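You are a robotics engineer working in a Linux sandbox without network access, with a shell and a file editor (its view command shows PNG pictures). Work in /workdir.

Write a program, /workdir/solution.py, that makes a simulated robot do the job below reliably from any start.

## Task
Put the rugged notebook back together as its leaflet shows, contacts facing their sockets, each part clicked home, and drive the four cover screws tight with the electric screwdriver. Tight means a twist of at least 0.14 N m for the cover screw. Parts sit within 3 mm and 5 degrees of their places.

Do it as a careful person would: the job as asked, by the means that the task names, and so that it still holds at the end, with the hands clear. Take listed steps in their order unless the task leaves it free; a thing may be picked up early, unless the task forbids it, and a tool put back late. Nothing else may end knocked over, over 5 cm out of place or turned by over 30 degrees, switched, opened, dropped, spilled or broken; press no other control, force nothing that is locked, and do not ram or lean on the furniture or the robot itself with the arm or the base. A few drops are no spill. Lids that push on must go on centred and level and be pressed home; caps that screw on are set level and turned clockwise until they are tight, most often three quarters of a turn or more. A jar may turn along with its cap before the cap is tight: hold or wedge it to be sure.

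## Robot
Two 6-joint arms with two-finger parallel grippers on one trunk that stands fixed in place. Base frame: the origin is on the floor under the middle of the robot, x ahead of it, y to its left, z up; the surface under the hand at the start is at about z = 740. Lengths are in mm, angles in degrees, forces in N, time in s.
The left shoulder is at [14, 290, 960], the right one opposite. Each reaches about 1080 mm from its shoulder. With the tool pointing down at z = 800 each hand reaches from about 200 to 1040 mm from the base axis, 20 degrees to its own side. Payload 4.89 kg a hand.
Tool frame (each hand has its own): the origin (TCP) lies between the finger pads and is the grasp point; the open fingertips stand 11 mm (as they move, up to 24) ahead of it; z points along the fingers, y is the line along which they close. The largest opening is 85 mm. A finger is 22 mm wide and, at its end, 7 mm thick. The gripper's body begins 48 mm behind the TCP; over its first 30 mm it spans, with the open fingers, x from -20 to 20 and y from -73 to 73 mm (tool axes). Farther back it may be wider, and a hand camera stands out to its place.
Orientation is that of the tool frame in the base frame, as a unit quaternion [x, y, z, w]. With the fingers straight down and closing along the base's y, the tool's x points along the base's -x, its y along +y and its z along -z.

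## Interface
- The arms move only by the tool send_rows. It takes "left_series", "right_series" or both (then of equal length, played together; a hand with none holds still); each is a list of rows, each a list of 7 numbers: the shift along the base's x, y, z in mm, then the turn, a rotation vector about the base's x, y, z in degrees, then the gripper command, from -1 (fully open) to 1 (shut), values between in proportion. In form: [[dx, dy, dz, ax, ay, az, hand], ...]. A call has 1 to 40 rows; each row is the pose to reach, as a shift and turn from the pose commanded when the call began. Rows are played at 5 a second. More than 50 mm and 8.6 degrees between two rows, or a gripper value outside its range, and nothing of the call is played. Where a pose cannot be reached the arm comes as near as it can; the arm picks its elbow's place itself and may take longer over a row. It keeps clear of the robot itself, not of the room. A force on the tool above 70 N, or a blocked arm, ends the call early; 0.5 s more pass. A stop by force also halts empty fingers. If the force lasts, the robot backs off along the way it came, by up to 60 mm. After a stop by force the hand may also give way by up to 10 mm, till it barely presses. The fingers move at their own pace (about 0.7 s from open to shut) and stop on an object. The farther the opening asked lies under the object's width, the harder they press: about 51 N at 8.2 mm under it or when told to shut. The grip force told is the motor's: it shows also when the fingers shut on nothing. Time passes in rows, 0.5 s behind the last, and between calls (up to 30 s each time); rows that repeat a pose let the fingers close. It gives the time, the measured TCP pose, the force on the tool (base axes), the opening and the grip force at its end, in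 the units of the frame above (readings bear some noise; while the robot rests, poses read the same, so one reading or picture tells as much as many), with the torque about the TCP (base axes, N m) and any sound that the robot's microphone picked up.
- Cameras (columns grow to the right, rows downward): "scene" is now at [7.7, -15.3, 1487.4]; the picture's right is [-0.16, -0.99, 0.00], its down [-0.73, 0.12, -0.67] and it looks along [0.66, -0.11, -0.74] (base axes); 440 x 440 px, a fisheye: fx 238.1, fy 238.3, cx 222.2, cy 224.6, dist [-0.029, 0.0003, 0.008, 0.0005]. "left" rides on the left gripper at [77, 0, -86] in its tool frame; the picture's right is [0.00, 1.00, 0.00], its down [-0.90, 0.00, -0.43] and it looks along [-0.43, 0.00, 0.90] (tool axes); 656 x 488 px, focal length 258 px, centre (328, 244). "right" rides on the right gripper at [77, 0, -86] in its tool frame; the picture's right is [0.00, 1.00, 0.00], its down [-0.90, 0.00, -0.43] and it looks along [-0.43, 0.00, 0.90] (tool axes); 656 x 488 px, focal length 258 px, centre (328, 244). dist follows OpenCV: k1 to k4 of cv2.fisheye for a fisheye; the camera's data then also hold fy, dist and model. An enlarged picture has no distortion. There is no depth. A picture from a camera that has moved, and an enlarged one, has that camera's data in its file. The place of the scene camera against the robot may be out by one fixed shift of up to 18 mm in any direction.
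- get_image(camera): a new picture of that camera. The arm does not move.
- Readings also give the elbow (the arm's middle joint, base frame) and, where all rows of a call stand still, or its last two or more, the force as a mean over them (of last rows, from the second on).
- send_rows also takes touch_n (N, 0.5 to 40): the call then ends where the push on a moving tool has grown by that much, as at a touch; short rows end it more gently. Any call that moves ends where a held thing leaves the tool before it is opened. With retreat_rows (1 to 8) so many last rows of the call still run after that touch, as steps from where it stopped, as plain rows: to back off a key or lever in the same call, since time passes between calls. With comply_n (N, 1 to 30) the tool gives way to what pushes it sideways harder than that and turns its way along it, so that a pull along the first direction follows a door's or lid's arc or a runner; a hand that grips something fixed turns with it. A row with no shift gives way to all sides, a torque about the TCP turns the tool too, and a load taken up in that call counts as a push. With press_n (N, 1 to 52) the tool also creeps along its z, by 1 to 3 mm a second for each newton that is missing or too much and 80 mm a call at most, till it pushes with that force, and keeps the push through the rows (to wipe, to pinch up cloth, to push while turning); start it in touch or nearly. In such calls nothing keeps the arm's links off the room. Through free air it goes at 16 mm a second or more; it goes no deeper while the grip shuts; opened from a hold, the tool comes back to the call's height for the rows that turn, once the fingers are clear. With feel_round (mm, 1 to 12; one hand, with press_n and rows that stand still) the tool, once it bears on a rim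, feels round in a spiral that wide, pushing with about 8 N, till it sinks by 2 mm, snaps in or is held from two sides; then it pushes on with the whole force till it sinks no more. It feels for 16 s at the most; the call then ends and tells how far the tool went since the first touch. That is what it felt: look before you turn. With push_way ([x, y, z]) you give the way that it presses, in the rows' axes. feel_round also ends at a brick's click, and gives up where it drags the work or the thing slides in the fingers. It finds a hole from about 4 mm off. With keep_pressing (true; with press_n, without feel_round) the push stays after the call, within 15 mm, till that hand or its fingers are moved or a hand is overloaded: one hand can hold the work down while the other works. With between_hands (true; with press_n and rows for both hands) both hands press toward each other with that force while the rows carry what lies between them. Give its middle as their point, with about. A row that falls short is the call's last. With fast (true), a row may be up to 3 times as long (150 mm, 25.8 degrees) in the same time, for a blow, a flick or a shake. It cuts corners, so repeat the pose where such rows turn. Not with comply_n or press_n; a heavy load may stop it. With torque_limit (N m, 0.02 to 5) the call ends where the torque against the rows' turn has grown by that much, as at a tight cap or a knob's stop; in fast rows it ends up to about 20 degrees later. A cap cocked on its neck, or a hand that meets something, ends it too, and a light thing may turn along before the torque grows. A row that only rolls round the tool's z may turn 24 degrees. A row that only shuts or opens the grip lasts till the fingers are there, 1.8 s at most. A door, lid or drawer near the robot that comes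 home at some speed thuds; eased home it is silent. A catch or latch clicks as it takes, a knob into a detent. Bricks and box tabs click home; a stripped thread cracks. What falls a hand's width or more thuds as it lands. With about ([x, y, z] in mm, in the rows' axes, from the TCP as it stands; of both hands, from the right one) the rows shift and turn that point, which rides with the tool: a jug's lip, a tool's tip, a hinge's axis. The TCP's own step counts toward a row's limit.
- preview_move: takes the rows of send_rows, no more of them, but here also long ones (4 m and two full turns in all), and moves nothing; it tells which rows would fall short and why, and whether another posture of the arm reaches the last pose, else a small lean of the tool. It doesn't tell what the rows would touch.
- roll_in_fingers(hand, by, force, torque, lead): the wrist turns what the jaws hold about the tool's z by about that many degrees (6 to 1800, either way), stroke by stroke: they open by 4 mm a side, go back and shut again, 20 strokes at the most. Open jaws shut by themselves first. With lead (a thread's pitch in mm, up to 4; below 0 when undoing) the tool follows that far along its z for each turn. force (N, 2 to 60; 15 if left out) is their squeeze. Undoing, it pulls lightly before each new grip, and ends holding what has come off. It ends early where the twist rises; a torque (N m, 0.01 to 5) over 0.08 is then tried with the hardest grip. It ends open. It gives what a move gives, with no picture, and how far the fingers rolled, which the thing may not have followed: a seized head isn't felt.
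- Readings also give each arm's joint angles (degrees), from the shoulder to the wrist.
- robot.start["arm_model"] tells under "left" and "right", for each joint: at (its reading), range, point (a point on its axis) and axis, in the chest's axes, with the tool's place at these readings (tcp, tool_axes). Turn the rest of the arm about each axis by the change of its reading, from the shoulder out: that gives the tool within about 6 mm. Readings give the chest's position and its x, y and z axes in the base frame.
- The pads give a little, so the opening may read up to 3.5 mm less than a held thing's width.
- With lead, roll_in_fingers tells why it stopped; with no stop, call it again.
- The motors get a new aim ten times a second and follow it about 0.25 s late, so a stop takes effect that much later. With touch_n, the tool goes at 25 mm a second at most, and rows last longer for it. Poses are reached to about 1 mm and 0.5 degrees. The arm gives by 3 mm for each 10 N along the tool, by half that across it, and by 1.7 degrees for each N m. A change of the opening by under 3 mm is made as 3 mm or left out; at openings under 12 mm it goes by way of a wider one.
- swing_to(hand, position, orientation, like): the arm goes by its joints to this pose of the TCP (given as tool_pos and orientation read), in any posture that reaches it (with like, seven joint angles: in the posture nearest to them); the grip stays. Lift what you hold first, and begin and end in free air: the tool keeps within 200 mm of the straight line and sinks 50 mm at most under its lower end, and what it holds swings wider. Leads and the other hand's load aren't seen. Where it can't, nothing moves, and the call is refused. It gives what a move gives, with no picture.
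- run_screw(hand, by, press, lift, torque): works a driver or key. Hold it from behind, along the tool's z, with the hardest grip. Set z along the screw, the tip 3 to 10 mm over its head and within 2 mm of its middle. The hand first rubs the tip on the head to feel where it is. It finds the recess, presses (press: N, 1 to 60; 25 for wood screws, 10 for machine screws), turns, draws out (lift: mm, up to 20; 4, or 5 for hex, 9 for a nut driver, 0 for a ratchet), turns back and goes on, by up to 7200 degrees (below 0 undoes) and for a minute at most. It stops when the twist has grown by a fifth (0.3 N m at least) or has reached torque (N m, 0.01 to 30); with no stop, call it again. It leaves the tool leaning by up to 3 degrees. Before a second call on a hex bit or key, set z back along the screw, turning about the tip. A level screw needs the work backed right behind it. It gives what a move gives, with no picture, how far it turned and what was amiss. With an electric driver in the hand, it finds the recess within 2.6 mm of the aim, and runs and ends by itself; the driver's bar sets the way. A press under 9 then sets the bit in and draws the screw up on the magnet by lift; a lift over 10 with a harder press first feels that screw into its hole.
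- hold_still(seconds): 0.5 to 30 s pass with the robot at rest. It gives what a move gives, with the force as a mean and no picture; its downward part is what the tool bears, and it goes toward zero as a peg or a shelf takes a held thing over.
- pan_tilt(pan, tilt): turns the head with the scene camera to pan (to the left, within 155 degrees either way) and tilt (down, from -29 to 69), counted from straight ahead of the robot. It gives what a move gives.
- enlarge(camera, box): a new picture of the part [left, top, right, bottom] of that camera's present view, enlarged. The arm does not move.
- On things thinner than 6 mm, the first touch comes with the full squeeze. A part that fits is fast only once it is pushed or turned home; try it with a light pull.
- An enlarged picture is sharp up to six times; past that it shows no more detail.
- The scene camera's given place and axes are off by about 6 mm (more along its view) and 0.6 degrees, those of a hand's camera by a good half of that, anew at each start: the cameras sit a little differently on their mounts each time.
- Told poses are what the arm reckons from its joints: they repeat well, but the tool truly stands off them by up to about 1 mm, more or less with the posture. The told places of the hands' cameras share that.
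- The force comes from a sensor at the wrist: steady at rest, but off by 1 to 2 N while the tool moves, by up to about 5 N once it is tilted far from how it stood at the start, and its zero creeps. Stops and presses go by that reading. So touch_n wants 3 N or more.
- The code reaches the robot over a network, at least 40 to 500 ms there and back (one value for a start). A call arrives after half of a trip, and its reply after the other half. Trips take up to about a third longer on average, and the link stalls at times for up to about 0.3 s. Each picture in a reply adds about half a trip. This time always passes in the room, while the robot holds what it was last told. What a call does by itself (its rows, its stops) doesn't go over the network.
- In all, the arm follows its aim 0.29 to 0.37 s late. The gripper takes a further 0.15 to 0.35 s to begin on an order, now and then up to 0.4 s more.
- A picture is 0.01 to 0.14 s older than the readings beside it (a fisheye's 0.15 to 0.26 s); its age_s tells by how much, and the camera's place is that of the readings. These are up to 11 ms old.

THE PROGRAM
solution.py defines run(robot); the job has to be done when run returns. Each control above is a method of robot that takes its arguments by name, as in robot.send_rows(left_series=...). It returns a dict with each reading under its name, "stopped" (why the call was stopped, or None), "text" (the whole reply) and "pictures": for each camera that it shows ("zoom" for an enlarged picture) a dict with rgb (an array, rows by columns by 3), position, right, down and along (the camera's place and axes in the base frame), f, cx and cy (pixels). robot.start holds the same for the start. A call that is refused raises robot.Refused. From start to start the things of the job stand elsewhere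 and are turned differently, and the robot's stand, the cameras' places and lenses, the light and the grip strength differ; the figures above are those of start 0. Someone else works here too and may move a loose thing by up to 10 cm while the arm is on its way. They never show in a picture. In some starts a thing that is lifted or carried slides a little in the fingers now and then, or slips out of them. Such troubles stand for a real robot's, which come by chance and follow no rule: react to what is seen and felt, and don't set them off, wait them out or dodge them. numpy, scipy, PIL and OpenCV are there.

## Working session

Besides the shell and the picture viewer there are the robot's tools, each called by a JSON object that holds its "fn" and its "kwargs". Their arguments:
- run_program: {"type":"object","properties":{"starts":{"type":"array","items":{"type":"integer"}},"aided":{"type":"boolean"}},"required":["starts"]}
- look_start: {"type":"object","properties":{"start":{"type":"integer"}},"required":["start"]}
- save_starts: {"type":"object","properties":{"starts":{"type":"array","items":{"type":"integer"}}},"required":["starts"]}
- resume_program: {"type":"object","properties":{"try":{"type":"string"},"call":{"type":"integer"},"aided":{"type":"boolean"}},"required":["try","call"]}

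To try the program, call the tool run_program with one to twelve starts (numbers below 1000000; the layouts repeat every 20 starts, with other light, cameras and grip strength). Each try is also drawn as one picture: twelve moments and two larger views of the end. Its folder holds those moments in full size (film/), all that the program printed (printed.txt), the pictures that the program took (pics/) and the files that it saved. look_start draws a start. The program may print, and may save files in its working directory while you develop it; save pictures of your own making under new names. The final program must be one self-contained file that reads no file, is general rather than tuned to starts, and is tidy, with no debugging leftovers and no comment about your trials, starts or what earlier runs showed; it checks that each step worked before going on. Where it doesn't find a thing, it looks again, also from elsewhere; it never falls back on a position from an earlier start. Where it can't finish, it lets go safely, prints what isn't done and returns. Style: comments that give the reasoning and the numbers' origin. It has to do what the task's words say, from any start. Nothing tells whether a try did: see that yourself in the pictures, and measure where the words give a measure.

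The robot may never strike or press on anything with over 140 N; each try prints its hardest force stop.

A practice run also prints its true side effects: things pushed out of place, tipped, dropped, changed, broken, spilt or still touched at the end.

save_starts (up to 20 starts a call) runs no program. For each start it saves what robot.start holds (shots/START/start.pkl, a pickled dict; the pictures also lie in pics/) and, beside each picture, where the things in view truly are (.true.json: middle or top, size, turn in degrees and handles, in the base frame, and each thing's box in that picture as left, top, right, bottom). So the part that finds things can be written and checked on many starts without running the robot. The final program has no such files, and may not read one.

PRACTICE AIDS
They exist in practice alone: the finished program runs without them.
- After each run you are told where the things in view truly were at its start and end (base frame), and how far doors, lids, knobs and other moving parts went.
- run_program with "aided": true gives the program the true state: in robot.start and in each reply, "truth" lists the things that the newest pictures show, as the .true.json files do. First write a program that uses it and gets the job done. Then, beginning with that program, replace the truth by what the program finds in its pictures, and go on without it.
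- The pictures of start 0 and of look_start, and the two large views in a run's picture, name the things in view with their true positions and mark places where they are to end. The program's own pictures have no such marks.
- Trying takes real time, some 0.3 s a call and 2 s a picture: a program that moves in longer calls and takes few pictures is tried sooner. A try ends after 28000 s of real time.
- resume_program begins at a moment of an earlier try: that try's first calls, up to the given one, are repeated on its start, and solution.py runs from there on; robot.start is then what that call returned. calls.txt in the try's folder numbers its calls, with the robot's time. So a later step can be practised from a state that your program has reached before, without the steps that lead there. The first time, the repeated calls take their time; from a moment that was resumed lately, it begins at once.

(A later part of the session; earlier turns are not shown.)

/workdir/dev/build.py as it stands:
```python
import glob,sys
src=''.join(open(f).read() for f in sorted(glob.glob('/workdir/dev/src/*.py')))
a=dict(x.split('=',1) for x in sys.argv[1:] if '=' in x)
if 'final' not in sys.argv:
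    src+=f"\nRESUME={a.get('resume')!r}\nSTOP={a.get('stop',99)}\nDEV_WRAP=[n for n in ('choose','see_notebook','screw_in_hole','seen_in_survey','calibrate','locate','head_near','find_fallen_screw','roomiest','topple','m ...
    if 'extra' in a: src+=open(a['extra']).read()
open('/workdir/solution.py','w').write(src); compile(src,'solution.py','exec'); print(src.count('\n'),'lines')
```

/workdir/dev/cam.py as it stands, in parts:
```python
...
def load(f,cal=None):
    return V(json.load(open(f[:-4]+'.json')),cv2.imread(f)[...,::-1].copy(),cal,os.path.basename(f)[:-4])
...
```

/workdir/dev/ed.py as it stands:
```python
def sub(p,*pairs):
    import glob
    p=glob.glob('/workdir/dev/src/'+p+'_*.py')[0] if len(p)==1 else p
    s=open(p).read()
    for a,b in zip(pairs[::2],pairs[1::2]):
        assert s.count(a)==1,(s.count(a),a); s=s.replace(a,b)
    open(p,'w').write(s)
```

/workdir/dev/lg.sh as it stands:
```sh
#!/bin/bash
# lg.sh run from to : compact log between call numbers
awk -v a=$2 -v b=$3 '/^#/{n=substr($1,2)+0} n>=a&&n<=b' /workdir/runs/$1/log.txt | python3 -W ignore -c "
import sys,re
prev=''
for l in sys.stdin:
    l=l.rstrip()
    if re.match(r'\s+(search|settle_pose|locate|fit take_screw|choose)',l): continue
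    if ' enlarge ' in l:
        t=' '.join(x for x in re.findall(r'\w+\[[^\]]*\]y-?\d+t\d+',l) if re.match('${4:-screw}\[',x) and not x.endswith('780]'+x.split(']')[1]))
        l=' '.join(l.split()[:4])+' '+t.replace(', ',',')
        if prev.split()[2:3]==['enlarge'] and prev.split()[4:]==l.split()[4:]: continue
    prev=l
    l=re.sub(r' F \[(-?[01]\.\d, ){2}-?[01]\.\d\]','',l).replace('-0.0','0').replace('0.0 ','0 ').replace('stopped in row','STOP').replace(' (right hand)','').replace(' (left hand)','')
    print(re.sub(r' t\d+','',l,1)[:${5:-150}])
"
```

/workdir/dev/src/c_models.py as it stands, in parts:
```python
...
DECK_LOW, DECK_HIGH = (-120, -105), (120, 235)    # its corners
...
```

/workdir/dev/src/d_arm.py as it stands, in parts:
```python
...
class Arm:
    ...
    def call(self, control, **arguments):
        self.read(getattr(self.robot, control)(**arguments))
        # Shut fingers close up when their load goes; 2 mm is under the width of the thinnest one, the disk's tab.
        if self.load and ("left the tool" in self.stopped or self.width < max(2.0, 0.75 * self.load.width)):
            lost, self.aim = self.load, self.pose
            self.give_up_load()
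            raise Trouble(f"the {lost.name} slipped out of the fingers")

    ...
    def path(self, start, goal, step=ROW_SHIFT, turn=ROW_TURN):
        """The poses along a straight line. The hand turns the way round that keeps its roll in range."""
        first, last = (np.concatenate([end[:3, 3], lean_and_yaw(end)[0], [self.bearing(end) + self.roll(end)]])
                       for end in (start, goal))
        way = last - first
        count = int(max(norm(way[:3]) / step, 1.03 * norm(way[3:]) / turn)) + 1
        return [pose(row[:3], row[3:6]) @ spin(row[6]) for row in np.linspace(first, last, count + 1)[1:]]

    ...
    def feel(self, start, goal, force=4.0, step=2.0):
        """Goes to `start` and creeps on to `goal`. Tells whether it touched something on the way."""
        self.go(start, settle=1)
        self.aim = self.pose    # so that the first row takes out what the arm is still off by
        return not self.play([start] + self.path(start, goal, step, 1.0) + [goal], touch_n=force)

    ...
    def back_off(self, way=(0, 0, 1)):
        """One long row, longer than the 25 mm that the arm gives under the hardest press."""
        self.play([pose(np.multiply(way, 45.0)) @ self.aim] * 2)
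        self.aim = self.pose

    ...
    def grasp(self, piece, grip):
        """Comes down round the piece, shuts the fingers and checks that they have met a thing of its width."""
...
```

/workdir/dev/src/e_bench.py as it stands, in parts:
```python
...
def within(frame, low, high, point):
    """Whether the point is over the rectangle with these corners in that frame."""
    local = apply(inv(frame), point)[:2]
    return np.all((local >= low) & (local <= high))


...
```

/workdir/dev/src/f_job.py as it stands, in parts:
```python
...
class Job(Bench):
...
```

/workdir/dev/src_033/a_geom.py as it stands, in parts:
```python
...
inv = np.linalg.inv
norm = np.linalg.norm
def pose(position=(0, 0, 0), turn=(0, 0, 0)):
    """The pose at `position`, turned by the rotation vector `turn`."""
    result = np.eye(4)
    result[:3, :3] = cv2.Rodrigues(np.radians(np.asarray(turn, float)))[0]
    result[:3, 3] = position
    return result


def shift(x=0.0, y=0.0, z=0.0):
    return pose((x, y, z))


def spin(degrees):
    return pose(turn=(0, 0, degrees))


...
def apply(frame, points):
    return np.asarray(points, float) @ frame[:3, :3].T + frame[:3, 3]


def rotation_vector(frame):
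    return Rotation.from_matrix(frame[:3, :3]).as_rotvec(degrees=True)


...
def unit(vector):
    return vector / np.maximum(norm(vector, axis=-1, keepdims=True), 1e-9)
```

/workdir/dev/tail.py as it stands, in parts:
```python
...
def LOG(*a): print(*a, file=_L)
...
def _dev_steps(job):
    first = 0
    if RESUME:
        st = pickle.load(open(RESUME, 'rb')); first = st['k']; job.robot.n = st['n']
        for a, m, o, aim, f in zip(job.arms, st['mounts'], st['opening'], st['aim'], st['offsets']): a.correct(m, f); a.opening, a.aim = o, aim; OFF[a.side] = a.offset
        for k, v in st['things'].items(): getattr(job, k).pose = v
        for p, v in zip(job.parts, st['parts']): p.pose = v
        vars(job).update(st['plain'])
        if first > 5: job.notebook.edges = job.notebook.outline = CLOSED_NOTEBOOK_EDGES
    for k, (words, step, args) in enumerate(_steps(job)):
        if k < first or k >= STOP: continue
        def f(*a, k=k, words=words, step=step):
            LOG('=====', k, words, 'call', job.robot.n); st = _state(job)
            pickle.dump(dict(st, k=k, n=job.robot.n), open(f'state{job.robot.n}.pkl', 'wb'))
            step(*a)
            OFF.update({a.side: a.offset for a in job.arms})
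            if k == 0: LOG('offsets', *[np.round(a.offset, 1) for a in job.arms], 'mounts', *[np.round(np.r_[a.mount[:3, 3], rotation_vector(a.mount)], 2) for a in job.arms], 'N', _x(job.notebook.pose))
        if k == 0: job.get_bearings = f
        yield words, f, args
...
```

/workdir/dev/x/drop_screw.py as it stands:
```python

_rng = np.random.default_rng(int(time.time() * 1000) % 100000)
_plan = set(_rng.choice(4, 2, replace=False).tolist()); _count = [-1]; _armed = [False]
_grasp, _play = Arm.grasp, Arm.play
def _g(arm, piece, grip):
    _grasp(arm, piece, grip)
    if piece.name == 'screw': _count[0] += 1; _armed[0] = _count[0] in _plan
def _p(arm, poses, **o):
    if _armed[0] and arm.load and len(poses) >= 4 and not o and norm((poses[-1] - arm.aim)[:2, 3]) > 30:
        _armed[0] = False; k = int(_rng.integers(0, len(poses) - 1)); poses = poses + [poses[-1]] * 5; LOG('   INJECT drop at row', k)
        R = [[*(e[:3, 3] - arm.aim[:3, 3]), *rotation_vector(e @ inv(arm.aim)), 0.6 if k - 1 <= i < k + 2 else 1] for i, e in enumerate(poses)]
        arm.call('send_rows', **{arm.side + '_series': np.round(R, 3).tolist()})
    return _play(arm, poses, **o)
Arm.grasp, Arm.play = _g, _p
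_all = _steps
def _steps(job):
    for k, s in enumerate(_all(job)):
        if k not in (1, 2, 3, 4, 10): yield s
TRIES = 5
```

```bash
cd /workdir; dev/lg.sh 044_start33 60 140 module 170 | cut -c1-170
```

```text
#64 r r5  [557.9 -77.2 872.9 -0.2 0.2 -0.2] w 85.1
#65 enlarge right module[550,-57,766]y-92t17
#66 r r3  [547.5 -50.9 832.4 -16.5 -6.4 -1.4] w 44.1
#67 r r2  [547.4 -50.9 827.2 -16.5 -6.4 -1.4] w 44.1
#68 enlarge right module[550,-57,766]y-92t17
      fit pick Fit(549.2 -56.6 765.0 -16.5 -5.9 -1.3 s0.78 v1.00) d 0.2 -0.1 -0.2 0 0.2 0.0
#69 r r2  [544.4 -43.5 808.8 -16.4 -6.4 -1.3] F [-0.6, 1.0, 3.5] w 44.5
#70 r r15 {'touch_n': 4.0} [544.4 -43.4 808.8 -16.2 -6.4 -1.4] w 44.1 STOP 3: the force on the tool changed by as muc
!!!!! Trouble in fitting the memory module: the fingers came down on something beside the memory module.
#71 r r1  [544.0 -43.2 831.8 -16.6 -5.9 -1.2] w 44.1
#72 r r6  [565.0 -134.5 1027.9 -0.5 0.5 0.1] w 85.1
#73 enlarge right module[550,-57,766]y-92t17
===== 1 fitting the memory module call 73
#74 r r5  [570.2 -56.9 873.1 -0.5 0.5 0.1] w 85.1
#75 enlarge right module[550,-57,766]y-92t17
#76 r r2  [548.8 -56.5 833.6 -0.5 0.2 -1.1] w 0.0
#77 r r2  [548.5 -56.7 813.1 -0.5 0.3 -1.1] w 0.0
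#78 r r31 {'touch_n': 4.0} [549.6 -56.1 792.8 0 0.2 -1.1] F [-0.5, -0.1, 2.3] w 0 STOP 26: the force on the tool changed by as mu
#79 r r17 {'press_n': 8} [538.2 -77.4 790.7 0 0.1 -1.1] F [1.7, 0.1, 3.8] w 0.0
#80 r r2  [537.1 -77.2 834.3 0 0.2 -1.1] w 0.0
    drag right memory module@536.9 -77.5 764.6 -17.2 -6.2 -1.2 -> None 0.0s
#81 r r2  [558.7 -77.9 873.0 0.1 -0.3 0] w 77.5
#82 enlarge right module[550,-58,767]y-92t18
#83 r r3  [547.5 -53.0 832.0 -16.2 -6.8 -1.9] w 44.5
#84 r r2  [547.5 -53.1 827.8 -16.2 -6.8 -1.9] w 44.5
#85 enlarge right module[550,-58,767]y-92t18
      fit pick Fit(549.5 -58.1 764.7 -16.6 -6.3 -1.6 s0.97 v1.00) d 0.1 0 -0.1 0 0.1 0.1
#86 r r2  [545.1 -45.2 808.4 -16.6 -6.4 -1.7] F [1.0, -0.1, 4.4] w 44.8
#87 r r15 {'touch_n': 4.0} [544.8 -45.4 808.7 -16.1 -6.8 -1.5] F [1.3, 0.1, 3.2] w 44.5 STOP 3: the force on the tool changed by as muc
!!!!! Trouble in fitting the memory module: the fingers came down on something beside the memory module.
#88 r r1  [543.1 -44.6 831.4 -16.5 -6.8 -1.4] w 44.5
#89 r r6  [563.9 -133.9 1027.6 -0.3 0.2 -0.1] w 85.1
#90 r r2  [565.9 -134.1 1027.8 0 -0.2 0.5] w 85.1
#91 enlarge right module[550,-58,767]y-92t18
===== 1 fitting the memory module call 91
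#92 r r5  [571.4 -57.9 873.0 0 -0.2 0.5] w 85.1
#93 enlarge right module[550,-58,767]y-92t18
#94 r r2  [549.2 -58.2 833.1 -0.1 -0.1 -0.9] w 0.0
#95 r r2  [549.5 -57.9 813.6 -0.1 -0.1 -0.9] w 0.0
#96 r r31 {'touch_n': 4.0} [550 -58.0 793.5 -0.1 -0.1 -1.4] w 0 STOP 25: the force on the tool changed by as mu
#97 r r16 {'press_n': 8} [560.2 -78.2 790.3 0 -0.1 -1.4] w 0.0
#98 r r2  [559.7 -78.1 835.0 -0.1 -0.1 -1.4] w 0.0
    drag right memory module@560.1 -78.4 764.4 -16.4 -6.8 -1.3 -> None 0.0s
#99 r r2  [583.4 -78.8 873.2 0 0.2 0.0] w 85.1
#100 enlarge right module[551,-58,767]y-94t18
#101 r r3  [548.4 -53.5 832.9 -15.9 -6.5 -3.6] w 44.5
#102 r r2  [548.3 -53.3 828.4 -15.7 -6.5 -3.6] w 44.5
#103 enlarge right module[551,-58,767]y-94t18
      fit pick Fit(550.5 -58.3 765.0 -16.2 -6.4 -3.3 s0.94 v1.00) d 0.2 0 -0.1 0 0.1 0.1
#104 r r2  [546.2 -45.8 808.6 -15.9 -6.4 -3.6] F [1.5, -0.3, 3.5] w 44.5
#105 r r15 {'touch_n': 4.0} [545.7 -45.1 808.8 -16.1 -6.6 -3.1] F [1.7, -0.2, 2.3] w 44.5 STOP 4: the force on the tool changed by as muc
!!!!! Trouble in fitting the memory module: the fingers came down on something beside the memory module.
#106 r r1  [544.4 -46.1 831.8 -16.3 -6.6 -3.1] w 44.5
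#107 r r6  [565.3 -135.3 1028.2 -0.3 0 0.1] w 84.7
#108 enlarge right module[551,-58,767]y-94t18
===== 1 fitting the memory module call 108
#109 r r5  [571.7 -59.3 872.5 -0.5 0.1 0.1] w 84.7
#110 enlarge right module[551,-58,767]y-94t18
#111 r r2  [548.9 -59.0 833.6 -0.5 -0.1 -3.2] w 0.0
#112 r r2  [550.3 -58.0 834.0 0 -0.1 -3.2] w 0.0
#113 r r2  [550.5 -58.0 814.1 0 -0.1 -3.2] w 0.0
#114 r r31 {'touch_n': 4.0} [550.6 -58.0 793.5 0 0.5 -3.2] w 0 STOP 25: the force on the tool changed by as mu
#115 r r16 {'press_n': 8} [528.5 -55.6 790.2 0.1 0 -3.2] F [3.6, 0.5, 6.9] w 0.0
#116 r r2  [527.0 -56.3 832.6 0 0.5 -3.2] w 0.0
    drag right memory module@526.8 -56.4 765.1 -16.0 -6.3 -3.2 -> None 0.0s
#117 r r2  [548.6 -56.0 873.3 0.1 -0.2 0.2] w 85.1
#118 enlarge right module[551,-58,767]y-94t17
#119 r r3  [548.0 -52.8 832.3 -15.3 -7.4 -2.9] w 44.1
#120 r r2  [548.1 -52.8 828.4 -15.3 -7.4 -2.9] w 44.1
#121 enlarge right module[551,-58,767]y-94t17
      fit pick Fit(550.6 -58.1 764.3 -15.6 -6.9 -3.0 s0.93 v1.00) d 0.1 0 0 0 0.1 0.1
#122 r r2  [545.4 -46.9 808.6 -15.6 -7.0 -2.9] F [-0.7, 0.3, 2.5] w 44.1 STOP 2: the force on the tool passed its limit at 70 N (the readings are from after the stop); th
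#123 r r2  [545.3 -47.2 853.8 -15.6 -7.0 -2.9] w 44.1
!!!!! Trouble in fitting the memory module: the arm was stopped on its way.
#124 r r6  [565.1 -134.5 1028.7 0.3 -0.1 -0.2] w 84.7
#125 enlarge right module[551,-58,767]y-94t17
===== 1 fitting the memory module call 125
#126 r r5  [572.9 -58.1 872.8 0.2 0 -0.2] w 84.7
#127 enlarge right module[551,-58,767]y-94t17
#128 r r2  [549.7 -57.8 833.9 0.1 0.1 -2.9] w 0.0
#129 r r2  [550 -57.7 814.1 0.1 0.1 -2.9] w 0.0
#130 r r31 {'touch_n': 4.0} [550.5 -58.5 793.6 0.1 0 -2.9] w 0 STOP 25: the force on the tool changed by as mu
#131 r r16 {'press_n': 8} [538.2 -77.5 791.3 0 -0.1 -3.4] F [2.1, 0.4, 4.3] w 0.0
#132 r r2  [536.7 -77.5 834.2 -0.1 0 -3.4] w 0.0
    drag right memory module@536.9 -77.5 764.9 -15.8 -6.3 -3.0 -> None 0.0s
#133 r r2  [559.1 -77.5 873.8 -0.1 0 0.3] w 85.5
#134 enlarge right module[551,-59,767]y-92t18
#135 r r3  [548.1 -52.0 832.2 -16.8 -7.4 -1.3] w 44.5
#136 r r2  [548.1 -53.3 828.0 -16.8 -7.4 -1.3] w 44.5
#137 enlarge right module[551,-59,767]y-92t18
      fit pick Fit(550.2 -58.8 765.3 -17.1 -6.7 -1.2 s0.98 v1.00) d 0.2 0 -0.2 0 0.2 0.0
#138 r r2  [545.4 -45.4 809.3 -17.1 -7.1 -0.7] F [0.2, -0.1, 2.7] w 44.5
#139 r r2  [544.8 -45.1 808.6 -17.0 -7.1 -1.2] F [1.6, 0.2, 4.3] w 44.8
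#140 r r15 {'touch_n': 4.0} [544.8 -44.8 808.7 -17.0 -7.0 -1.2] F [0.6, -0.4, 2.3] w 44.5 STOP 3: the force on the tool changed by as muc
!!!!! Trouble in fitting the memory module: the fingers came down on something beside the memory module.
```

```bash
cd /workdir; python3 - <<'EOF'
import sys; sys.path.insert(0,'/workdir/dev')
from ed import sub
sub('d', "if self.feel(hand @ shift(z=25), hand):    # from above the bay's rim, should it lie in the bay", "if self.feel(hand @ shift(z=wary), hand):",
 '''    def grasp(self, piece, grip):
        """Comes down round the piece, shuts the fingers and checks that they have met a thing of its width."""''',
 '''    def grasp(self, piece, grip, wary=15):
        """Feels the last `wary` mm down round the piece, shuts the fingers and checks that they hold its width."""''')
sub('f', '''        In the bay there is room at its seat, on the table away from the notebook. A guide may
        catch it on the way there, so each drag veers another way.
        """
        point = part.pose[:3, 3]
        way = (apply(self.notebook.pose, part.seat[:3, 3]) - point) * (1, 1, 0)
        if not within(self.notebook.pose, DECK_LOW, DECK_HIGH, point):
            way = -way
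        way = apply(spin(next(self.veers)), unit(way) * np.clip(norm(way), 12, 25))
''', '''        In the bay there is room toward the middle, on the table away from the notebook. A guide may
        catch it on the way there, so each drag veers another way.
        """
        point = part.pose[:3, 3]
        way = unit((self.notebook.pose[:3, 3] - point) * (1, 1, 0)) * (20 if self.on_notebook(point) else -20)
        way = apply(spin(next(self.veers)), way)
''', '''    def drag(self, arm, part, yaw):
''', '''    def on_notebook(self, point):
        return within(self.notebook.pose, DECK_LOW, DECK_HIGH, point)

    def drag(self, arm, part, yaw):
''', "press_n=8)\n        arm.back_off()\n        part.pose", "press_n=15)\n        arm.back_off()\n        part.pose",
"        arm.grasp(part, grip)\n        part.baulked", "        arm.grasp(part, grip, 40 if self.on_notebook(found.position) else 15)    # from above the bay's rim\n        part.baulked",
"(0, 60, -60)", "(0, 70, -70)")
EOF
cat > dev/x/drop_part.py <<'EOF'

_rng = np.random.default_rng(int(time.time() * 1000) % 100000)
_left = {}; _armed = [False]
_grasp, _play = Arm.grasp, Arm.play
def _g(arm, piece, grip, *a):
    _grasp(arm, piece, grip, *a)
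    _left.setdefault(piece.name, 2); _armed[0] = _left[piece.name] > 0
def _p(arm, poses, **o):
    if _armed[0] and arm.load and not o and arm.load.name != 'optical drive' and arm.aim[2, 3] > 825:
        N = _JOB[0].notebook.pose; seat = N @ arm.load.seat
        d = [norm(((e @ inv(arm.grip)) - seat)[:2, 3]) for e in poses]
        if d[-1] < 5:
            want = _rng.choice([0, 15, 40, 80, 130]); k = int(np.argmin(np.abs(np.array(d) - want)))
            _armed[0] = False; _left[arm.load.name] -= 1; poses = poses + [poses[-1]] * 6; LOG('   INJECT drop at row', k, 'dist', round(d[k]))
            g = 1 - 2 * (arm.load.width + 5) / 85
            R = [[*(e[:3, 3] - arm.aim[:3, 3]), *rotation_vector(e @ inv(arm.aim)), g if k - 1 <= i < k + 2 else 1] for i, e in enumerate(poses)][:40]
            if max(norm(r[3:6]) for r in R) < 170: arm.call('send_rows', **{arm.side + '_series': np.round(R, 3).tolist()})
    return _play(arm, poses, **o)
Arm.grasp, Arm.play = _g, _p
_all = _steps; _JOB = []
def _steps(job):
    _JOB.append(job)
    for k, s in enumerate(_all(job)):
        if k in (0, 1, 2, 3, 5): yield s
_att = Job.attempt
Job.attempt = lambda *a: _att(*a) or True
EOF
sed -i 's/def _g(arm, piece, grip):/def _g(arm, piece, grip, *a):/; s/    _grasp(arm, piece, grip)$/    _grasp(arm, piece, grip, *a)/' dev/x/drop_screw.py
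sed -i 's/if first > 5: job/if first > 5 and False: job/' /dev/null; python3 dev/build.py extra=dev/x/drop_part.py
```

```text
1607 linessed: couldn't edit /dev/null: not a regular file
```

{"fn": "run_program", "kwargs": {"starts": [20,22,30,31,32,37], "aided": true}}

```text
start 20: the program ran to its end; ended at 676 s after 397 calls; force stops 0; side effects: none; picture: runs/045_start20/film.png
truly, at the start (base frame, mm): short memory module middle [841.0, 93.0, 756.0], turned -94.0 degrees; tabbed hard disk middle [832.0, 223.0, 749.0], turned -82.0 degrees; flat battery pack middle [549.0, 237.0, 748.0], turned -91.0 degrees; modular optical drive middle [686.0, 190.0, 771.0], turned 160.0 degrees; vented base cover middle [641.0, -426.0, 747.0], turned -86.0 degrees; cover screw middle [850.0, -367.0, 752.0], turned -88.0 degrees; cover screw middle [851.0, -397.0, 752.0], turned -88.0 degrees; foam rib middle [841.0, 93.0, 747.0], turned -94.0 degrees; cooler fan middle [640.0, 405.0, 748.0], turned -90.0 degrees; rugged notebook middle [690.0, -120.0, 765.0], turned -90.0 degrees; heat sink middle [780.0, 405.0, 760.0], turned -90.0 degrees; boot stick middle [570.0, 460.0, 767.0], turned -90.0 degrees; leaflet middle [1023.0, 159.0, 873.0], turned -96.0 degrees; electric cross screwdriver middle [875.0, -170.0, 899.0], turned -88.0 degrees; stick holder middle [570.0, 460.0, 747.0], turned -90.0 degrees; blue screw stand middle [851.0, -412.0, 745.0], turned -88.0 degrees
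truly, at the end (base frame, mm): short memory module middle [675.0, -117.0, 769.0], turned 72.0 degrees; tabbed hard disk middle [640.0, -216.0, 767.0], turned -90.0 degrees; flat battery pack middle [746.0, -186.0, 766.0], turned -90.0 degrees; modular optical drive middle [686.0, 190.0, 771.0], turned 160.0 degrees; vented base cover middle [690.0, -185.0, 784.0], turned -90.0 degrees; cover screw middle [850.0, -367.0, 752.0], turned -88.0 degrees; cover screw middle [851.0, -397.0, 752.0], turned -88.0 degrees; cover screw middle [852.0, -427.0, 752.0], turned -88.0 degrees; boot stick middle [570.0, 460.0, 767.0], turned -90.0 degrees; processor middle [580.0, 560.0, 755.0], turned -90.0 degrees; processor rest middle [580.0, 560.0, 746.0], turned -90.0 degrees; stick holder middle [570.0, 460.0, 747.0], turned -90.0 degrees; thumb nut middle [650.0, 555.0, 755.0], turned -90.0 degrees; thumb nut middle [650.0, 500.0, 755.0], turned -90.0 degrees; cooler fan middle [640.0, 405.0, 748.0], turned -90.0 degrees; long memory module middle [780.0, 548.0, 765.0], turned -90.0 degrees
truly, parts that move: way bar (green end pushed in: it drives in; red: o slides from -5 (shut) to 5 (open) mm: 5 at the start, 5 to 5 on the way, 5 at the end; electric cross screwdriver shaft turns from 0 (shut) to 360 (open) degrees: 0 at the start, 0 to 0 on the way, 0 at the end
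Trouble in fitting the memory module: the memory module slipped out of the fingers.
Trouble in fitting the memory module: the memory module slipped out of the fingers.
Trouble in fitting the memory module: the memory module is nowhere to be seen.
Trouble in fitting the memory module: the memory module is nowhere to be seen.
Trouble in fitting the memory module: the memory module is nowhere to be seen.
Trouble in fitting the memory module: the memory module is nowhere to be seen.
Trouble in fitting the memory module: the memory module is nowhere to be seen.
Trouble in fitting the memory module: the memory module is nowhere to be seen.
Trouble in fitting the hard disk: the hard disk slipped out of the fingers.
Trouble in fitting the hard disk: the hard disk slipped out of the fingers.
Trouble in fitting the battery: the battery slipped out of the fingers.
Trouble in fitting the battery: the battery slipped out of the fingers.
Trouble in fitting the base cover: the base cover slipped out of the fingers.
Trouble in fitting the base cover: the base cover slipped out of the fingers.
The notebook is back together.

start 22: the program ran to its end; ended at 555 s after 305 calls; force stops 0; side effects: none; picture: runs/045_start22/film.png
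truly, at the start (base frame, mm): short memory module middle [864.0, 134.0, 756.0], turned -80.0 degrees; tabbed hard disk middle [850.0, 291.0, 749.0], turned -9.0 degrees; flat battery pack middle [588.0, 169.0, 748.0], turned -86.0 degrees; modular optical drive middle [705.0, 182.0, 771.0], turned -180.0 degrees; vented base cover middle [664.0, -412.0, 747.0], turned -91.0 degrees; rugged notebook middle [690.0, -120.0, 765.0], turned -90.0 degrees; foam block middle [705.0, 185.0, 749.0], turned -90.0 degrees; electric cross screwdriver middle [874.0, -126.0, 899.0], turned -88.0 degrees; way bar (green end pushed in: it drives in; red: o middle [869.0, -126.0, 848.0], slid to 5.0 (shut -5.0, open 5.0); blue screw stand middle [814.0, -402.0, 745.0], turned -88.0 degrees
truly, at the end (base frame, mm): short memory module middle [638.0, -128.0, 766.0], turned -90.0 degrees; tabbed hard disk middle [640.0, -216.0, 767.0], turned -90.0 degrees; flat battery pack middle [746.0, -186.0, 766.0], turned -90.0 degrees; modular optical drive middle [705.0, 182.0, 771.0], turned -180.0 degrees; vented base cover middle [690.0, -185.0, 784.0], turned -90.0 degrees; cover screw middle [812.0, -357.0, 752.0], turned -88.0 degrees; cover screw middle [813.0, -387.0, 752.0], turned -88.0 degrees; cover screw middle [814.0, -417.0, 752.0], turned -88.0 degrees; boot stick middle [570.0, 460.0, 767.0], turned -90.0 degrees; processor middle [580.0, 560.0, 755.0], turned -90.0 degrees; processor rest middle [580.0, 560.0, 746.0], turned -90.0 degrees; stick holder middle [570.0, 460.0, 747.0], turned -90.0 degrees; thumb nut middle [650.0, 555.0, 755.0], turned -90.0 degrees; thumb nut middle [650.0, 500.0, 755.0], turned -90.0 degrees; cooler fan middle [640.0, 405.0, 748.0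], turned -90.0 degrees; long memory module middle [780.0, 548.0, 765.0], turned -90.0 degrees
truly, parts that move: way bar (green end pushed in: it drives in; red: o slides from -5 (shut) to 5 (open) mm: 5 at the start, 5 to 5 on the way, 5 at the end; electric cross screwdriver shaft turns from 0 (shut) to 360 (open) degrees: 0 at the start, 0 to 0 on the way, 0 at the end
Trouble in fitting the memory module: the memory module slipped out of the fingers.
Trouble in fitting the hard disk: the hard disk slipped out of the fingers.
Trouble in fitting the hard disk: the hard disk slipped out of the fingers.
Trouble in fitting the hard disk: the hard disk is nowhere to be seen.
Trouble in fitting the hard disk: the hard disk is nowhere to be seen.
Trouble in fitting the battery: the battery no longer lies where it was seen.
Trouble in fitting the battery: the battery slipped out of the fingers.
Trouble in fitting the battery: the battery slipped out of the fingers.
Trouble in fitting the base cover: the base cover slipped out of the fingers.
Trouble in fitting the base cover: the base cover slipped out of the fingers.
The notebook is back together.

start 30: the program ran to its end; ended at 867 s after 596 calls; force stops 0; side effects: none; picture: runs/045_start30/film.png
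truly, at the start (base frame, mm): short memory module middle [742.0, 193.0, 756.0], turned -58.0 degrees; tabbed hard disk middle [714.0, 447.0, 749.0], turned -176.0 degrees; flat battery pack middle [419.0, 370.0, 748.0], turned -93.0 degrees; modular optical drive middle [552.0, 319.0, 771.0], turned 165.0 degrees; vented base cover middle [520.0, -297.0, 747.0], turned -88.0 degrees; cover screw middle [707.0, -128.0, 752.0], turned -96.0 degrees; cover screw middle [704.0, -158.0, 752.0], turned -96.0 degrees; cover screw middle [701.0, -188.0, 752.0], turned -96.0 degrees; cover screw middle [698.0, -218.0, 752.0], turned -96.0 degrees; electric cross screwdriver middle [740.0, -23.0, 899.0], turned -82.0 degrees; rugged notebook middle [540.0, 30.0, 765.0], turned -90.0 degrees; way bar (green end pushed in: it drives in; red: o middle [735.0, -24.0, 848.0], slid to 5.0 (shut -5.0, open 5.0); blue screw stand middle [702.0, -173.0, 745.0], turned -96.0 degrees; foam rib middle [742.0, 193.0, 747.0], turned -58.0 degrees; electric cross screwdriver shaft middle [741.0, -23.0, 795.0], turned to 0.0 degrees (shut 0.0, open 360.0); tool block middle [741.0, -23.0, 775.0], turned -82.0 degrees
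truly, at the end (base frame, mm): short memory module middle [488.0, 22.0, 766.0], turned -90.0 degrees; tabbed hard disk middle [490.0, -66.0, 767.0], turned -90.0 degrees; flat battery pack middle [594.0, -26.0, 771.0], turned -99.0 degrees; modular optical drive middle [552.0, 319.0, 771.0], turned 165.0 degrees; vented base cover middle [538.0, -71.0, 788.0], turned -91.0 degrees; cover screw middle [707.0, -128.0, 752.0], turned -96.0 degrees; cover screw middle [704.0, -158.0, 752.0], turned -96.0 degrees; cover screw middle [701.0, -188.0, 752.0], turned -96.0 degrees; cover screw middle [698.0, -218.0, 752.0], turned -96.0 degrees; boot stick middle [420.0, 610.0, 767.0], turned -90.0 degrees; stick holder middle [420.0, 610.0, 747.0], turned -90.0 degrees; cooler fan middle [490.0, 555.0, 748.0], turned -90.0 degrees; thumb nut middle [500.0, 650.0, 755.0], turned -90.0 degrees; processor middle [430.0, 710.0, 755.0], turned -90.0 degrees; processor rest middle [430.0, 710.0, 746.0], turned -90.0 degrees; heat sink middle [630.0, 555.0, 760.0], turned -90.0 degrees
truly, parts that move: way bar (green end pushed in: it drives in; red: o slides from -5 (shut) to 5 (open) mm: 5 at the start, 5 to 5 on the way, 5 at the end; electric cross screwdriver shaft turns from 0 (shut) to 360 (open) degrees: 0 at the start, 0 to 0 on the way, 0 at the end
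Trouble in fitting the memory module: the memory module slipped out of the fingers.
Trouble in fitting the memory module: the fingers came down on something beside the memory module.
Trouble in fitting the memory module: the memory module slipped out of the fingers.
Trouble in fitting the hard disk: the hard disk slipped out of the fingers.
Trouble in fitting the hard disk: the hard disk slipped out of the fingers.
Trouble in fitting the battery: the battery slipped out of the fingers.
Trouble in fitting the battery: the battery slipped out of the fingers.
Trouble in fitting the battery: the battery no longer lies where it was seen.
Trouble in fitting the battery: the battery no longer lies where it was seen.
Trouble in fitting the battery: the battery no longer lies where it was seen.
Trouble in fitting the battery: the battery no longer lies where it was seen.
Trouble in fitting the battery: the battery no longer lies where it was seen.
Trouble in fitting the battery: the battery no longer lies where it was seen.
Trouble in fitting the base cover: the base cover slipped out of the fingers.
Trouble in fitting the base cover: the base cover slipped out of the fingers.
Trouble in fitting the base cover: the base cover does not go down into its place.
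Trouble in fitting the base cover: the base cover does not go down into its place.
Trouble in fitting the base cover: the base cover does not go down into its place.
Trouble in fitting the base cover: the base cover does not go down into its place.
Trouble in fitting the base cover: the base cover does not go down into its place.
Trouble in fitting the base cover: the base cover does not go down into its place.
The notebook is back together.

start 31: the program ran to its end; ended at 1180 s after 602 calls; force stops 0; side effects: none; picture: runs/045_start31/film.png
truly, at the start (base frame, mm): short memory module middle [716.0, 63.0, 756.0], turned -93.0 degrees; tabbed hard disk middle [682.0, 297.0, 749.0], turned -85.0 degrees; flat battery pack middle [430.0, 268.0, 748.0], turned -82.0 degrees; modular optical drive middle [555.0, 272.0, 771.0], turned -175.0 degrees; vented base cover middle [518.0, -396.0, 747.0], turned -92.0 degrees; cover screw middle [695.0, -209.0, 752.0], turned -75.0 degrees; cover screw middle [702.0, -238.0, 752.0], turned -75.0 degrees; cover screw middle [710.0, -267.0, 752.0], turned -75.0 degrees; cover screw middle [718.0, -296.0, 752.0], turned -75.0 degrees; foam rib middle [716.0, 63.0, 747.0], turned -93.0 degrees; rugged notebook middle [540.0, -70.0, 765.0], turned -90.0 degrees; electric cross screwdriver middle [734.0, -78.0, 899.0], turned -87.0 degrees; blue screw stand middle [706.0, -252.0, 745.0], turned -75.0 degrees; way bar (green end pushed in: it drives in; red: o middle [729.0, -78.0, 848.0], slid to 5.0 (shut -5.0, open 5.0); electric cross screwdriver shaft middle [735.0, -78.0, 795.0], turned to 0.0 degrees (shut 0.0, open 360.0); tool block middle [735.0, -78.0, 775.0], turned -87.0 degrees
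truly, at the end (base frame, mm): short memory module middle [539.0, -47.0, 772.0], turned 137.0 degrees; tabbed hard disk middle [490.0, -166.0, 767.0], turned -90.0 degrees; flat battery pack middle [596.0, -136.0, 766.0], turned -90.0 degrees; modular optical drive middle [555.0, 272.0, 771.0], turned -175.0 degrees; vented base cover middle [536.0, -212.0, 787.0], turned -93.0 degrees; cover screw middle [695.0, -209.0, 752.0], turned -75.0 degrees; cover screw middle [702.0, -238.0, 752.0], turned -75.0 degrees; cover screw middle [710.0, -267.0, 752.0], turned -75.0 degrees; cover screw middle [718.0, -296.0, 752.0], turned -75.0 degrees; boot stick middle [420.0, 510.0, 767.0], turned -90.0 degrees; processor middle [430.0, 610.0, 755.0], turned -90.0 degrees; thumb nut middle [500.0, 550.0, 755.0], turned -90.0 degrees; stick holder middle [420.0, 510.0, 747.0], turned -90.0 degrees; processor rest middle [430.0, 610.0, 746.0], turned -90.0 degrees; cooler fan middle [490.0, 455.0, 748.0], turned -90.0 degrees; long memory module middle [630.0, 572.0, 765.0], turned -90.0 degrees
truly, parts that move: way bar (green end pushed in: it drives in; red: o slides from -5 (shut) to 5 (open) mm: 5 at the start, 5 to 5 on the way, 5 at the end; electric cross screwdriver shaft turns from 0 (shut) to 360 (open) degrees: 0 at the start, 0 to 0 on the way, 0 at the end
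Trouble in fitting the memory module: the memory module slipped out of the fingers.
Trouble in fitting the memory module: the memory module no longer lies where it was seen.
Trouble in fitting the memory module: the memory module no longer lies where it was seen.
Trouble in fitting the memory module: the memory module no longer lies where it was seen.
Trouble in fitting the memory module: the memory module no longer lies where it was seen.
Trouble in fitting the memory module: the memory module no longer lies where it was seen.
Trouble in fitting the memory module: the memory module is nowhere to be seen.
Trouble in fitting the memory module: the memory module no longer lies where it was seen.
Trouble in fitting the hard disk: the hard disk slipped out of the fingers.
Trouble in fitting the hard disk: the hard disk slipped out of the fingers.
Trouble in fitting the battery: the battery slipped out of the fingers.
Trouble in fitting the battery: the battery slipped out of the fingers.
Trouble in fitting the base cover: the base cover slipped out of the fingers.
Trouble in fitting the base cover: the base cover slipped out of the fingers.
Trouble in fitting the base cover: the base cover does not go down into its place.
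Trouble in fitting the base cover: the base cover does not go down into its place.
Trouble in fitting the base cover: the base cover does not go down into its place.
Trouble in fitting the base cover: the base cover does not go down into its place.
Trouble in fitting the base cover: the base cover does not go down into its place.
Trouble in fitting the base cover: the base cover does not go down into its place.
The notebook is back together.

start 32: the program ran to its end; ended at 523 s after 283 calls; force stops 0; side effects: none; picture: runs/045_start32/film.png
truly, at the start (base frame, mm): short memory module middle [832.0, 208.0, 756.0], turned -97.0 degrees; tabbed hard disk middle [845.0, 306.0, 749.0], turned -92.0 degrees; flat battery pack middle [587.0, 380.0, 748.0], turned -93.0 degrees; modular optical drive middle [703.0, 271.0, 771.0], turned -176.0 degrees; vented base cover middle [656.0, -325.0, 747.0], turned -82.0 degrees; cover screw middle [938.0, -290.0, 752.0], turned -95.0 degrees; foam block middle [703.0, 274.0, 749.0], turned -86.0 degrees; cooler fan middle [640.0, 505.0, 748.0], turned -90.0 degrees; foam rib middle [832.0, 208.0, 747.0], turned -97.0 degrees; boot stick middle [570.0, 560.0, 767.0], turned -90.0 degrees; heat sink middle [780.0, 505.0, 760.0], turned -90.0 degrees; stick holder middle [570.0, 560.0, 747.0], turned -90.0 degrees; rugged notebook middle [690.0, -20.0, 765.0], turned -90.0 degrees; thumb nut middle [650.0, 600.0, 755.0], turned -90.0 degrees; electric cross screwdriver middle [909.0, -97.0, 899.0], turned -97.0 degrees
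truly, at the end (base frame, mm): short memory module middle [638.0, -28.0, 766.0], turned -90.0 degrees; tabbed hard disk middle [640.0, -116.0, 767.0], turned -90.0 degrees; flat battery pack middle [746.0, -86.0, 766.0], turned -90.0 degrees; modular optical drive middle [703.0, 271.0, 771.0], turned -176.0 degrees; vented base cover middle [690.0, -85.0, 784.0], turned -90.0 degrees; cover screw middle [938.0, -290.0, 752.0], turned -95.0 degrees; boot stick middle [570.0, 560.0, 767.0], turned -90.0 degrees; stick holder middle [570.0, 560.0, 747.0], turned -90.0 degrees; processor middle [580.0, 660.0, 755.0], turned -90.0 degrees; processor rest middle [580.0, 660.0, 746.0], turned -90.0 degrees; thumb nut middle [650.0, 600.0, 755.0], turned -90.0 degrees; cooler fan middle [640.0, 505.0, 748.0], turned -90.0 degrees; thumb nut middle [650.0, 655.0, 755.0], turned -90.0 degrees
truly, parts that move: way bar (green end pushed in: it drives in; red: o slides from -5 (shut) to 5 (open) mm: 5 at the start, 5 to 5 on the way, 5 at the end; electric cross screwdriver shaft turns from 0 (shut) to 360 (open) degrees: 0 at the start, 0 to 0 on the way, 0 at the end
Trouble in fitting the memory module: the memory module slipped out of the fingers.
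Trouble in fitting the memory module: the memory module slipped out of the fingers.
Trouble in fitting the hard disk: the fingers did not close on the hard disk.
Trouble in fitting the hard disk: the hard disk slipped out of the fingers.
Trouble in fitting the hard disk: the hard disk slipped out of the fingers.
Trouble in fitting the battery: the battery slipped out of the fingers.
Trouble in fitting the battery: the battery slipped out of the fingers.
Trouble in fitting the base cover: the base cover slipped out of the fingers.
Trouble in fitting the base cover: the base cover slipped out of the fingers.
The notebook is back together.

start 37: the program ran to its end; ended at 895 s after 554 calls; force stops 0; side effects: none; picture: runs/045_start37/film.png
truly, at the start (base frame, mm): short memory module middle [773.0, 136.0, 756.0], turned -102.0 degrees; tabbed hard disk middle [762.0, 331.0, 749.0], turned -95.0 degrees; flat battery pack middle [460.0, 241.0, 748.0], turned -97.0 degrees; modular optical drive middle [616.0, 222.0, 771.0], turned 178.0 degrees; vented base cover middle [541.0, -387.0, 747.0], turned -88.0 degrees; foam rib middle [773.0, 136.0, 747.0], turned -102.0 degrees; leaflet middle [963.0, 191.0, 873.0], turned -91.0 degrees; heat sink middle [680.0, 455.0, 760.0], turned -90.0 degrees; rugged notebook middle [590.0, -70.0, 765.0], turned -90.0 degrees; blue screw stand middle [705.0, -327.0, 745.0], turned -77.0 degrees; yellow power lead middle [690.0, -655.0, 743.0]; electric cross screwdriver middle [798.0, -174.0, 899.0], turned -79.0 degrees; cooler fan middle [540.0, 455.0, 748.0], turned -90.0 degrees; yellow power plug middle [795.0, -595.0, 745.0], turned -90.0 degrees; way bar (green end pushed in: it drives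 in; red: o middle [794.0, -175.0, 848.0], slid to 5.0 (shut -5.0, open 5.0); long memory module middle [680.0, 546.0, 765.0], turned -90.0 degrees
truly, at the end (base frame, mm): short memory module middle [538.0, -78.0, 766.0], turned -90.0 degrees; tabbed hard disk middle [540.0, -166.0, 767.0], turned -90.0 degrees; flat battery pack middle [634.0, -113.0, 771.0], turned -91.0 degrees; modular optical drive middle [616.0, 222.0, 771.0], turned 178.0 degrees; vented base cover middle [577.0, -207.0, 787.0], turned -89.0 degrees; cover screw middle [695.0, -283.0, 752.0], turned -77.0 degrees; cover screw middle [702.0, -312.0, 752.0], turned -77.0 degrees; cover screw middle [709.0, -341.0, 752.0], turned -77.0 degrees; cover screw middle [715.0, -371.0, 752.0], turned -77.0 degrees; boot stick middle [470.0, 510.0, 767.0], turned -90.0 degrees; processor middle [480.0, 610.0, 755.0], turned -90.0 degrees; stick holder middle [470.0, 510.0, 747.0], turned -90.0 degrees; processor rest middle [480.0, 610.0, 746.0], turned -90.0 degrees; thumb nut middle [550.0, 550.0, 755.0], turned -90.0 degrees; cooler fan middle [540.0, 455.0, 748.0], turned -90.0 degrees; long memory module middle [680.0, 546.0, 765.0], turned -90.0 degrees
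truly, parts that move: way bar (green end pushed in: it drives in; red: o slides from -5 (shut) to 5 (open) mm: 5 at the start, 5 to 5 on the way, 5 at the end; electric cross screwdriver shaft turns from 0 (shut) to 360 (open) degrees: 0 at the start, 0 to 0 on the way, 0 at the end
Trouble in fitting the memory module: the memory module slipped out of the fingers.
Trouble in fitting the memory module: the memory module slipped out of the fingers.
Trouble in fitting the hard disk: the hard disk slipped out of the fingers.
Trouble in fitting the hard disk: the hard disk slipped out of the fingers.
Trouble in fitting the battery: the battery slipped out of the fingers.
Trouble in fitting the battery: the battery slipped out of the fingers.
Trouble in fitting the battery: the battery no longer lies where it was seen.
Trouble in fitting the battery: the battery no longer lies where it was seen.
Trouble in fitting the battery: the battery no longer lies where it was seen.
Trouble in fitting the battery: the battery no longer lies where it was seen.
Trouble in fitting the battery: the fingers did not close on the battery.
Trouble in fitting the battery: the battery no longer lies where it was seen.
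Trouble in fitting the base cover: the base cover slipped out of the fingers.
Trouble in fitting the base cover: the base cover slipped out of the fingers.
Trouble in fitting the base cover: the base cover does not go down into its place.
Trouble in fitting the base cover: the base cover does not go down into its place.
Trouble in fitting the base cover: the base cover does not go down into its place.
Trouble in fitting the base cover: the base cover does not go down into its place.
Trouble in fitting the base cover: the base cover does not go down into its place.
Trouble in fitting the base cover: the base cover does not go down into its place.
The notebook is back together.
```

```bash
cd /workdir/dev; python3 landed.py 045 | cut -c5-260; grep -c " drag " ../runs/045_*/log.txt
```

```text
20 #48 module r18 None [-53, 56, 92] -> [-9, 102, 42] y-88 t0 
20 #64 module r10 None [-53, 57, 92] -> [-20, 73, 29] y83 t180 the memory module is nowhere|the memory module is nowhere|the memory module is nowhere|the memory module is nowhere|the memory module is nowhere|the memory module is nowhere
20 #241 disk r24 None [-50, -31, 92] -> [-15, 34, 37] y-87 t6 
20 #258 disk r10 None [-50, -31, 92] -> [-26, 18, 35] y-87 t8 
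20 #298 pack r24 None [56, 1, 93] -> [39, 37, 38] y-85 t11 
20 #311 pack r10 None [57, 1, 91] -> [48, 25, 31] y-84 t5 
20 #349 cover r16 None [0, 0, 92] -> [-27, -133, 37] y-90 t19 
20 #368 cover r12 None [1, 0, 92] -> [-14, -72, 47] y-90 t0 
22 #51 module r20 None [-53, 56, 92] -> [16, 134, 42] y-87 t0 
22 #93 disk r27 None [-50, -29, 91] -> [-12, 59, 43] y-75 t10 
22 #110 disk r11 None [-50, -30, 92] -> [-20, 39, 39] y-80 t10 the hard disk is nowhere to |the hard disk is nowhere to 
22 #210 pack r24 None [55, 0, 92] -> [32, 54, 40] y-83 t12 
22 #229 pack r10 None [55, 0, 92] -> [41, 34, 37] y-85 t10 
22 #265 cover r15 None [0, 0, 93] -> [-4, -47, 47] y-90 t0 
22 #279 cover r9 None [-1, 0, 92] -> [-1, -18, 47] y-90 t0 
30 #48 module r18 None [-52, 57, 92] -> [-10, 62, 27] y-80 t14 the fingers came down on som
30 #78 module r9 None [-52, 57, 92] -> [-30, 52, 28] y-85 t4 
30 #115 disk r27 None [-50, -31, 92] -> [-26, 20, 35] y-105 t5 
30 #132 disk r11 None [-50, -30, 91] -> [-28, 12, 34] y-104 t8 
30 #168 pack r23 None [56, 1, 92] -> [44, 24, 32] y-98 t5 
30 #181 pack r9 None [56, -1, 92] -> [54, 10, 31] y-98 t4 the battery no longer lies w|the battery no longer lies w|the battery no longer lies w|the battery no longer lies w|the battery no longer lies w|the battery no longer lies w
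30 #311 cover r17 None [0, 0, 93] -> [-5, -48, 48] y-91 t1 
30 #325 cover r9 None [0, 0, 92] -> [-3, -31, 49] y-90 t1 the base cover does not go d|the base cover does not go d|the base cover does not go d|the base cover does not go d|the base cover does not go d|the base cover does not go d
31 #48 module r17 None [-52, 57, 92] -> [2, 85, 30] y-92 t55 the memory module no longer |the memory module no longer |the memory module no longer |the memory module no longer |the memory module no longer |the memory module is nowhere|the memory module no 
31 #186 disk r25 None [-49, -30, 92] -> [-32, 12, 33] y-89 t7 
31 #199 disk r9 None [-50, -31, 92] -> [-45, -21, 31] y-90 t5 
31 #234 pack r23 None [56, -1, 92] -> [41, 15, 31] y-86 t5 
31 #267 pack r9 None [56, 0, 92] -> [48, 9, 32] y-88 t11 
31 #311 cover r17 None [0, 0, 91] -> [-6, -90, 47] y-90 t0 
31 #328 cover r11 None [0, 0, 92] -> [-4, -72, 47] y-90 t0 the base cover does not go d|the base cover does not go d|the base cover does not go d|the base cover does not go d|the base cover does not go d|the base cover does not go d
32 #48 module r18 None [-53, 57, 92] -> [-12, 107, 42] y-92 t0 
32 #66 module r10 None [-52, 57, 93] -> [-17, 102, 42] y-92 t0 
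32 #125 disk r27 None [-50, -31, 92] -> [-35, 11, 34] y-88 t8 
32 #139 disk r9 None [-50, -30, 93] -> [-40, -6, 32] y-89 t6 
32 #175 pack r25 None [56, 0, 91] -> [43, 45, 38] y-86 t11 
32 #207 pack r10 None [55, -1, 92] -> [48, 17, 31] y-93 t5 
32 #243 cover r16 None [-1, 0, 91] -> [-6, -35, 47] y-90 t0 
32 #257 cover r9 None [0, 0, 92] -> [-3, -17, 47] y-91 t0 
37 #48 module r19 None [-52, 56, 92] -> [4, 107, 42] y-93 t0 
37 #64 module r10 None [-52, 57, 92] -> [-5, 98, 42] y-92 t0 
37 #103 disk r26 None [-50, -30, 92] -> [-6, 32, 35] y-89 t11 
37 #120 disk r10 None [-50, -30, 92] -> [-9, 20, 35] y-93 t5 
37 #160 pack r22 None [57, 0, 92] -> [-17, 152, 48] y-92 t0 
37 #184 pack r13 None [56, 1, 92] -> [44, 21, 31] y-92 t5 the battery no longer lies w|the battery no longer lies w|the battery no longer lies w|the battery no longer lies w|the fingers did not close on|the battery no longer lies w
37 #264 cover r16 None [0, 0, 92] -> [-14, -73, 47] y-90 t0 
37 #280 cover r10 None [-1, 0, 92] -> [-12, -67, 47] y-90 t0 the base cover does not go d|the base cover does not go d|the base cover does not go d|the base cover does not go d|the base cover does not go d|the base cover does not go d
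../runs/045_start20/log.txt:0
../runs/045_start22/log.txt:0
../runs/045_start30/log.txt:1
../runs/045_start31/log.txt:0
../runs/045_start32/log.txt:0
../runs/045_start37/log.txt:0
```

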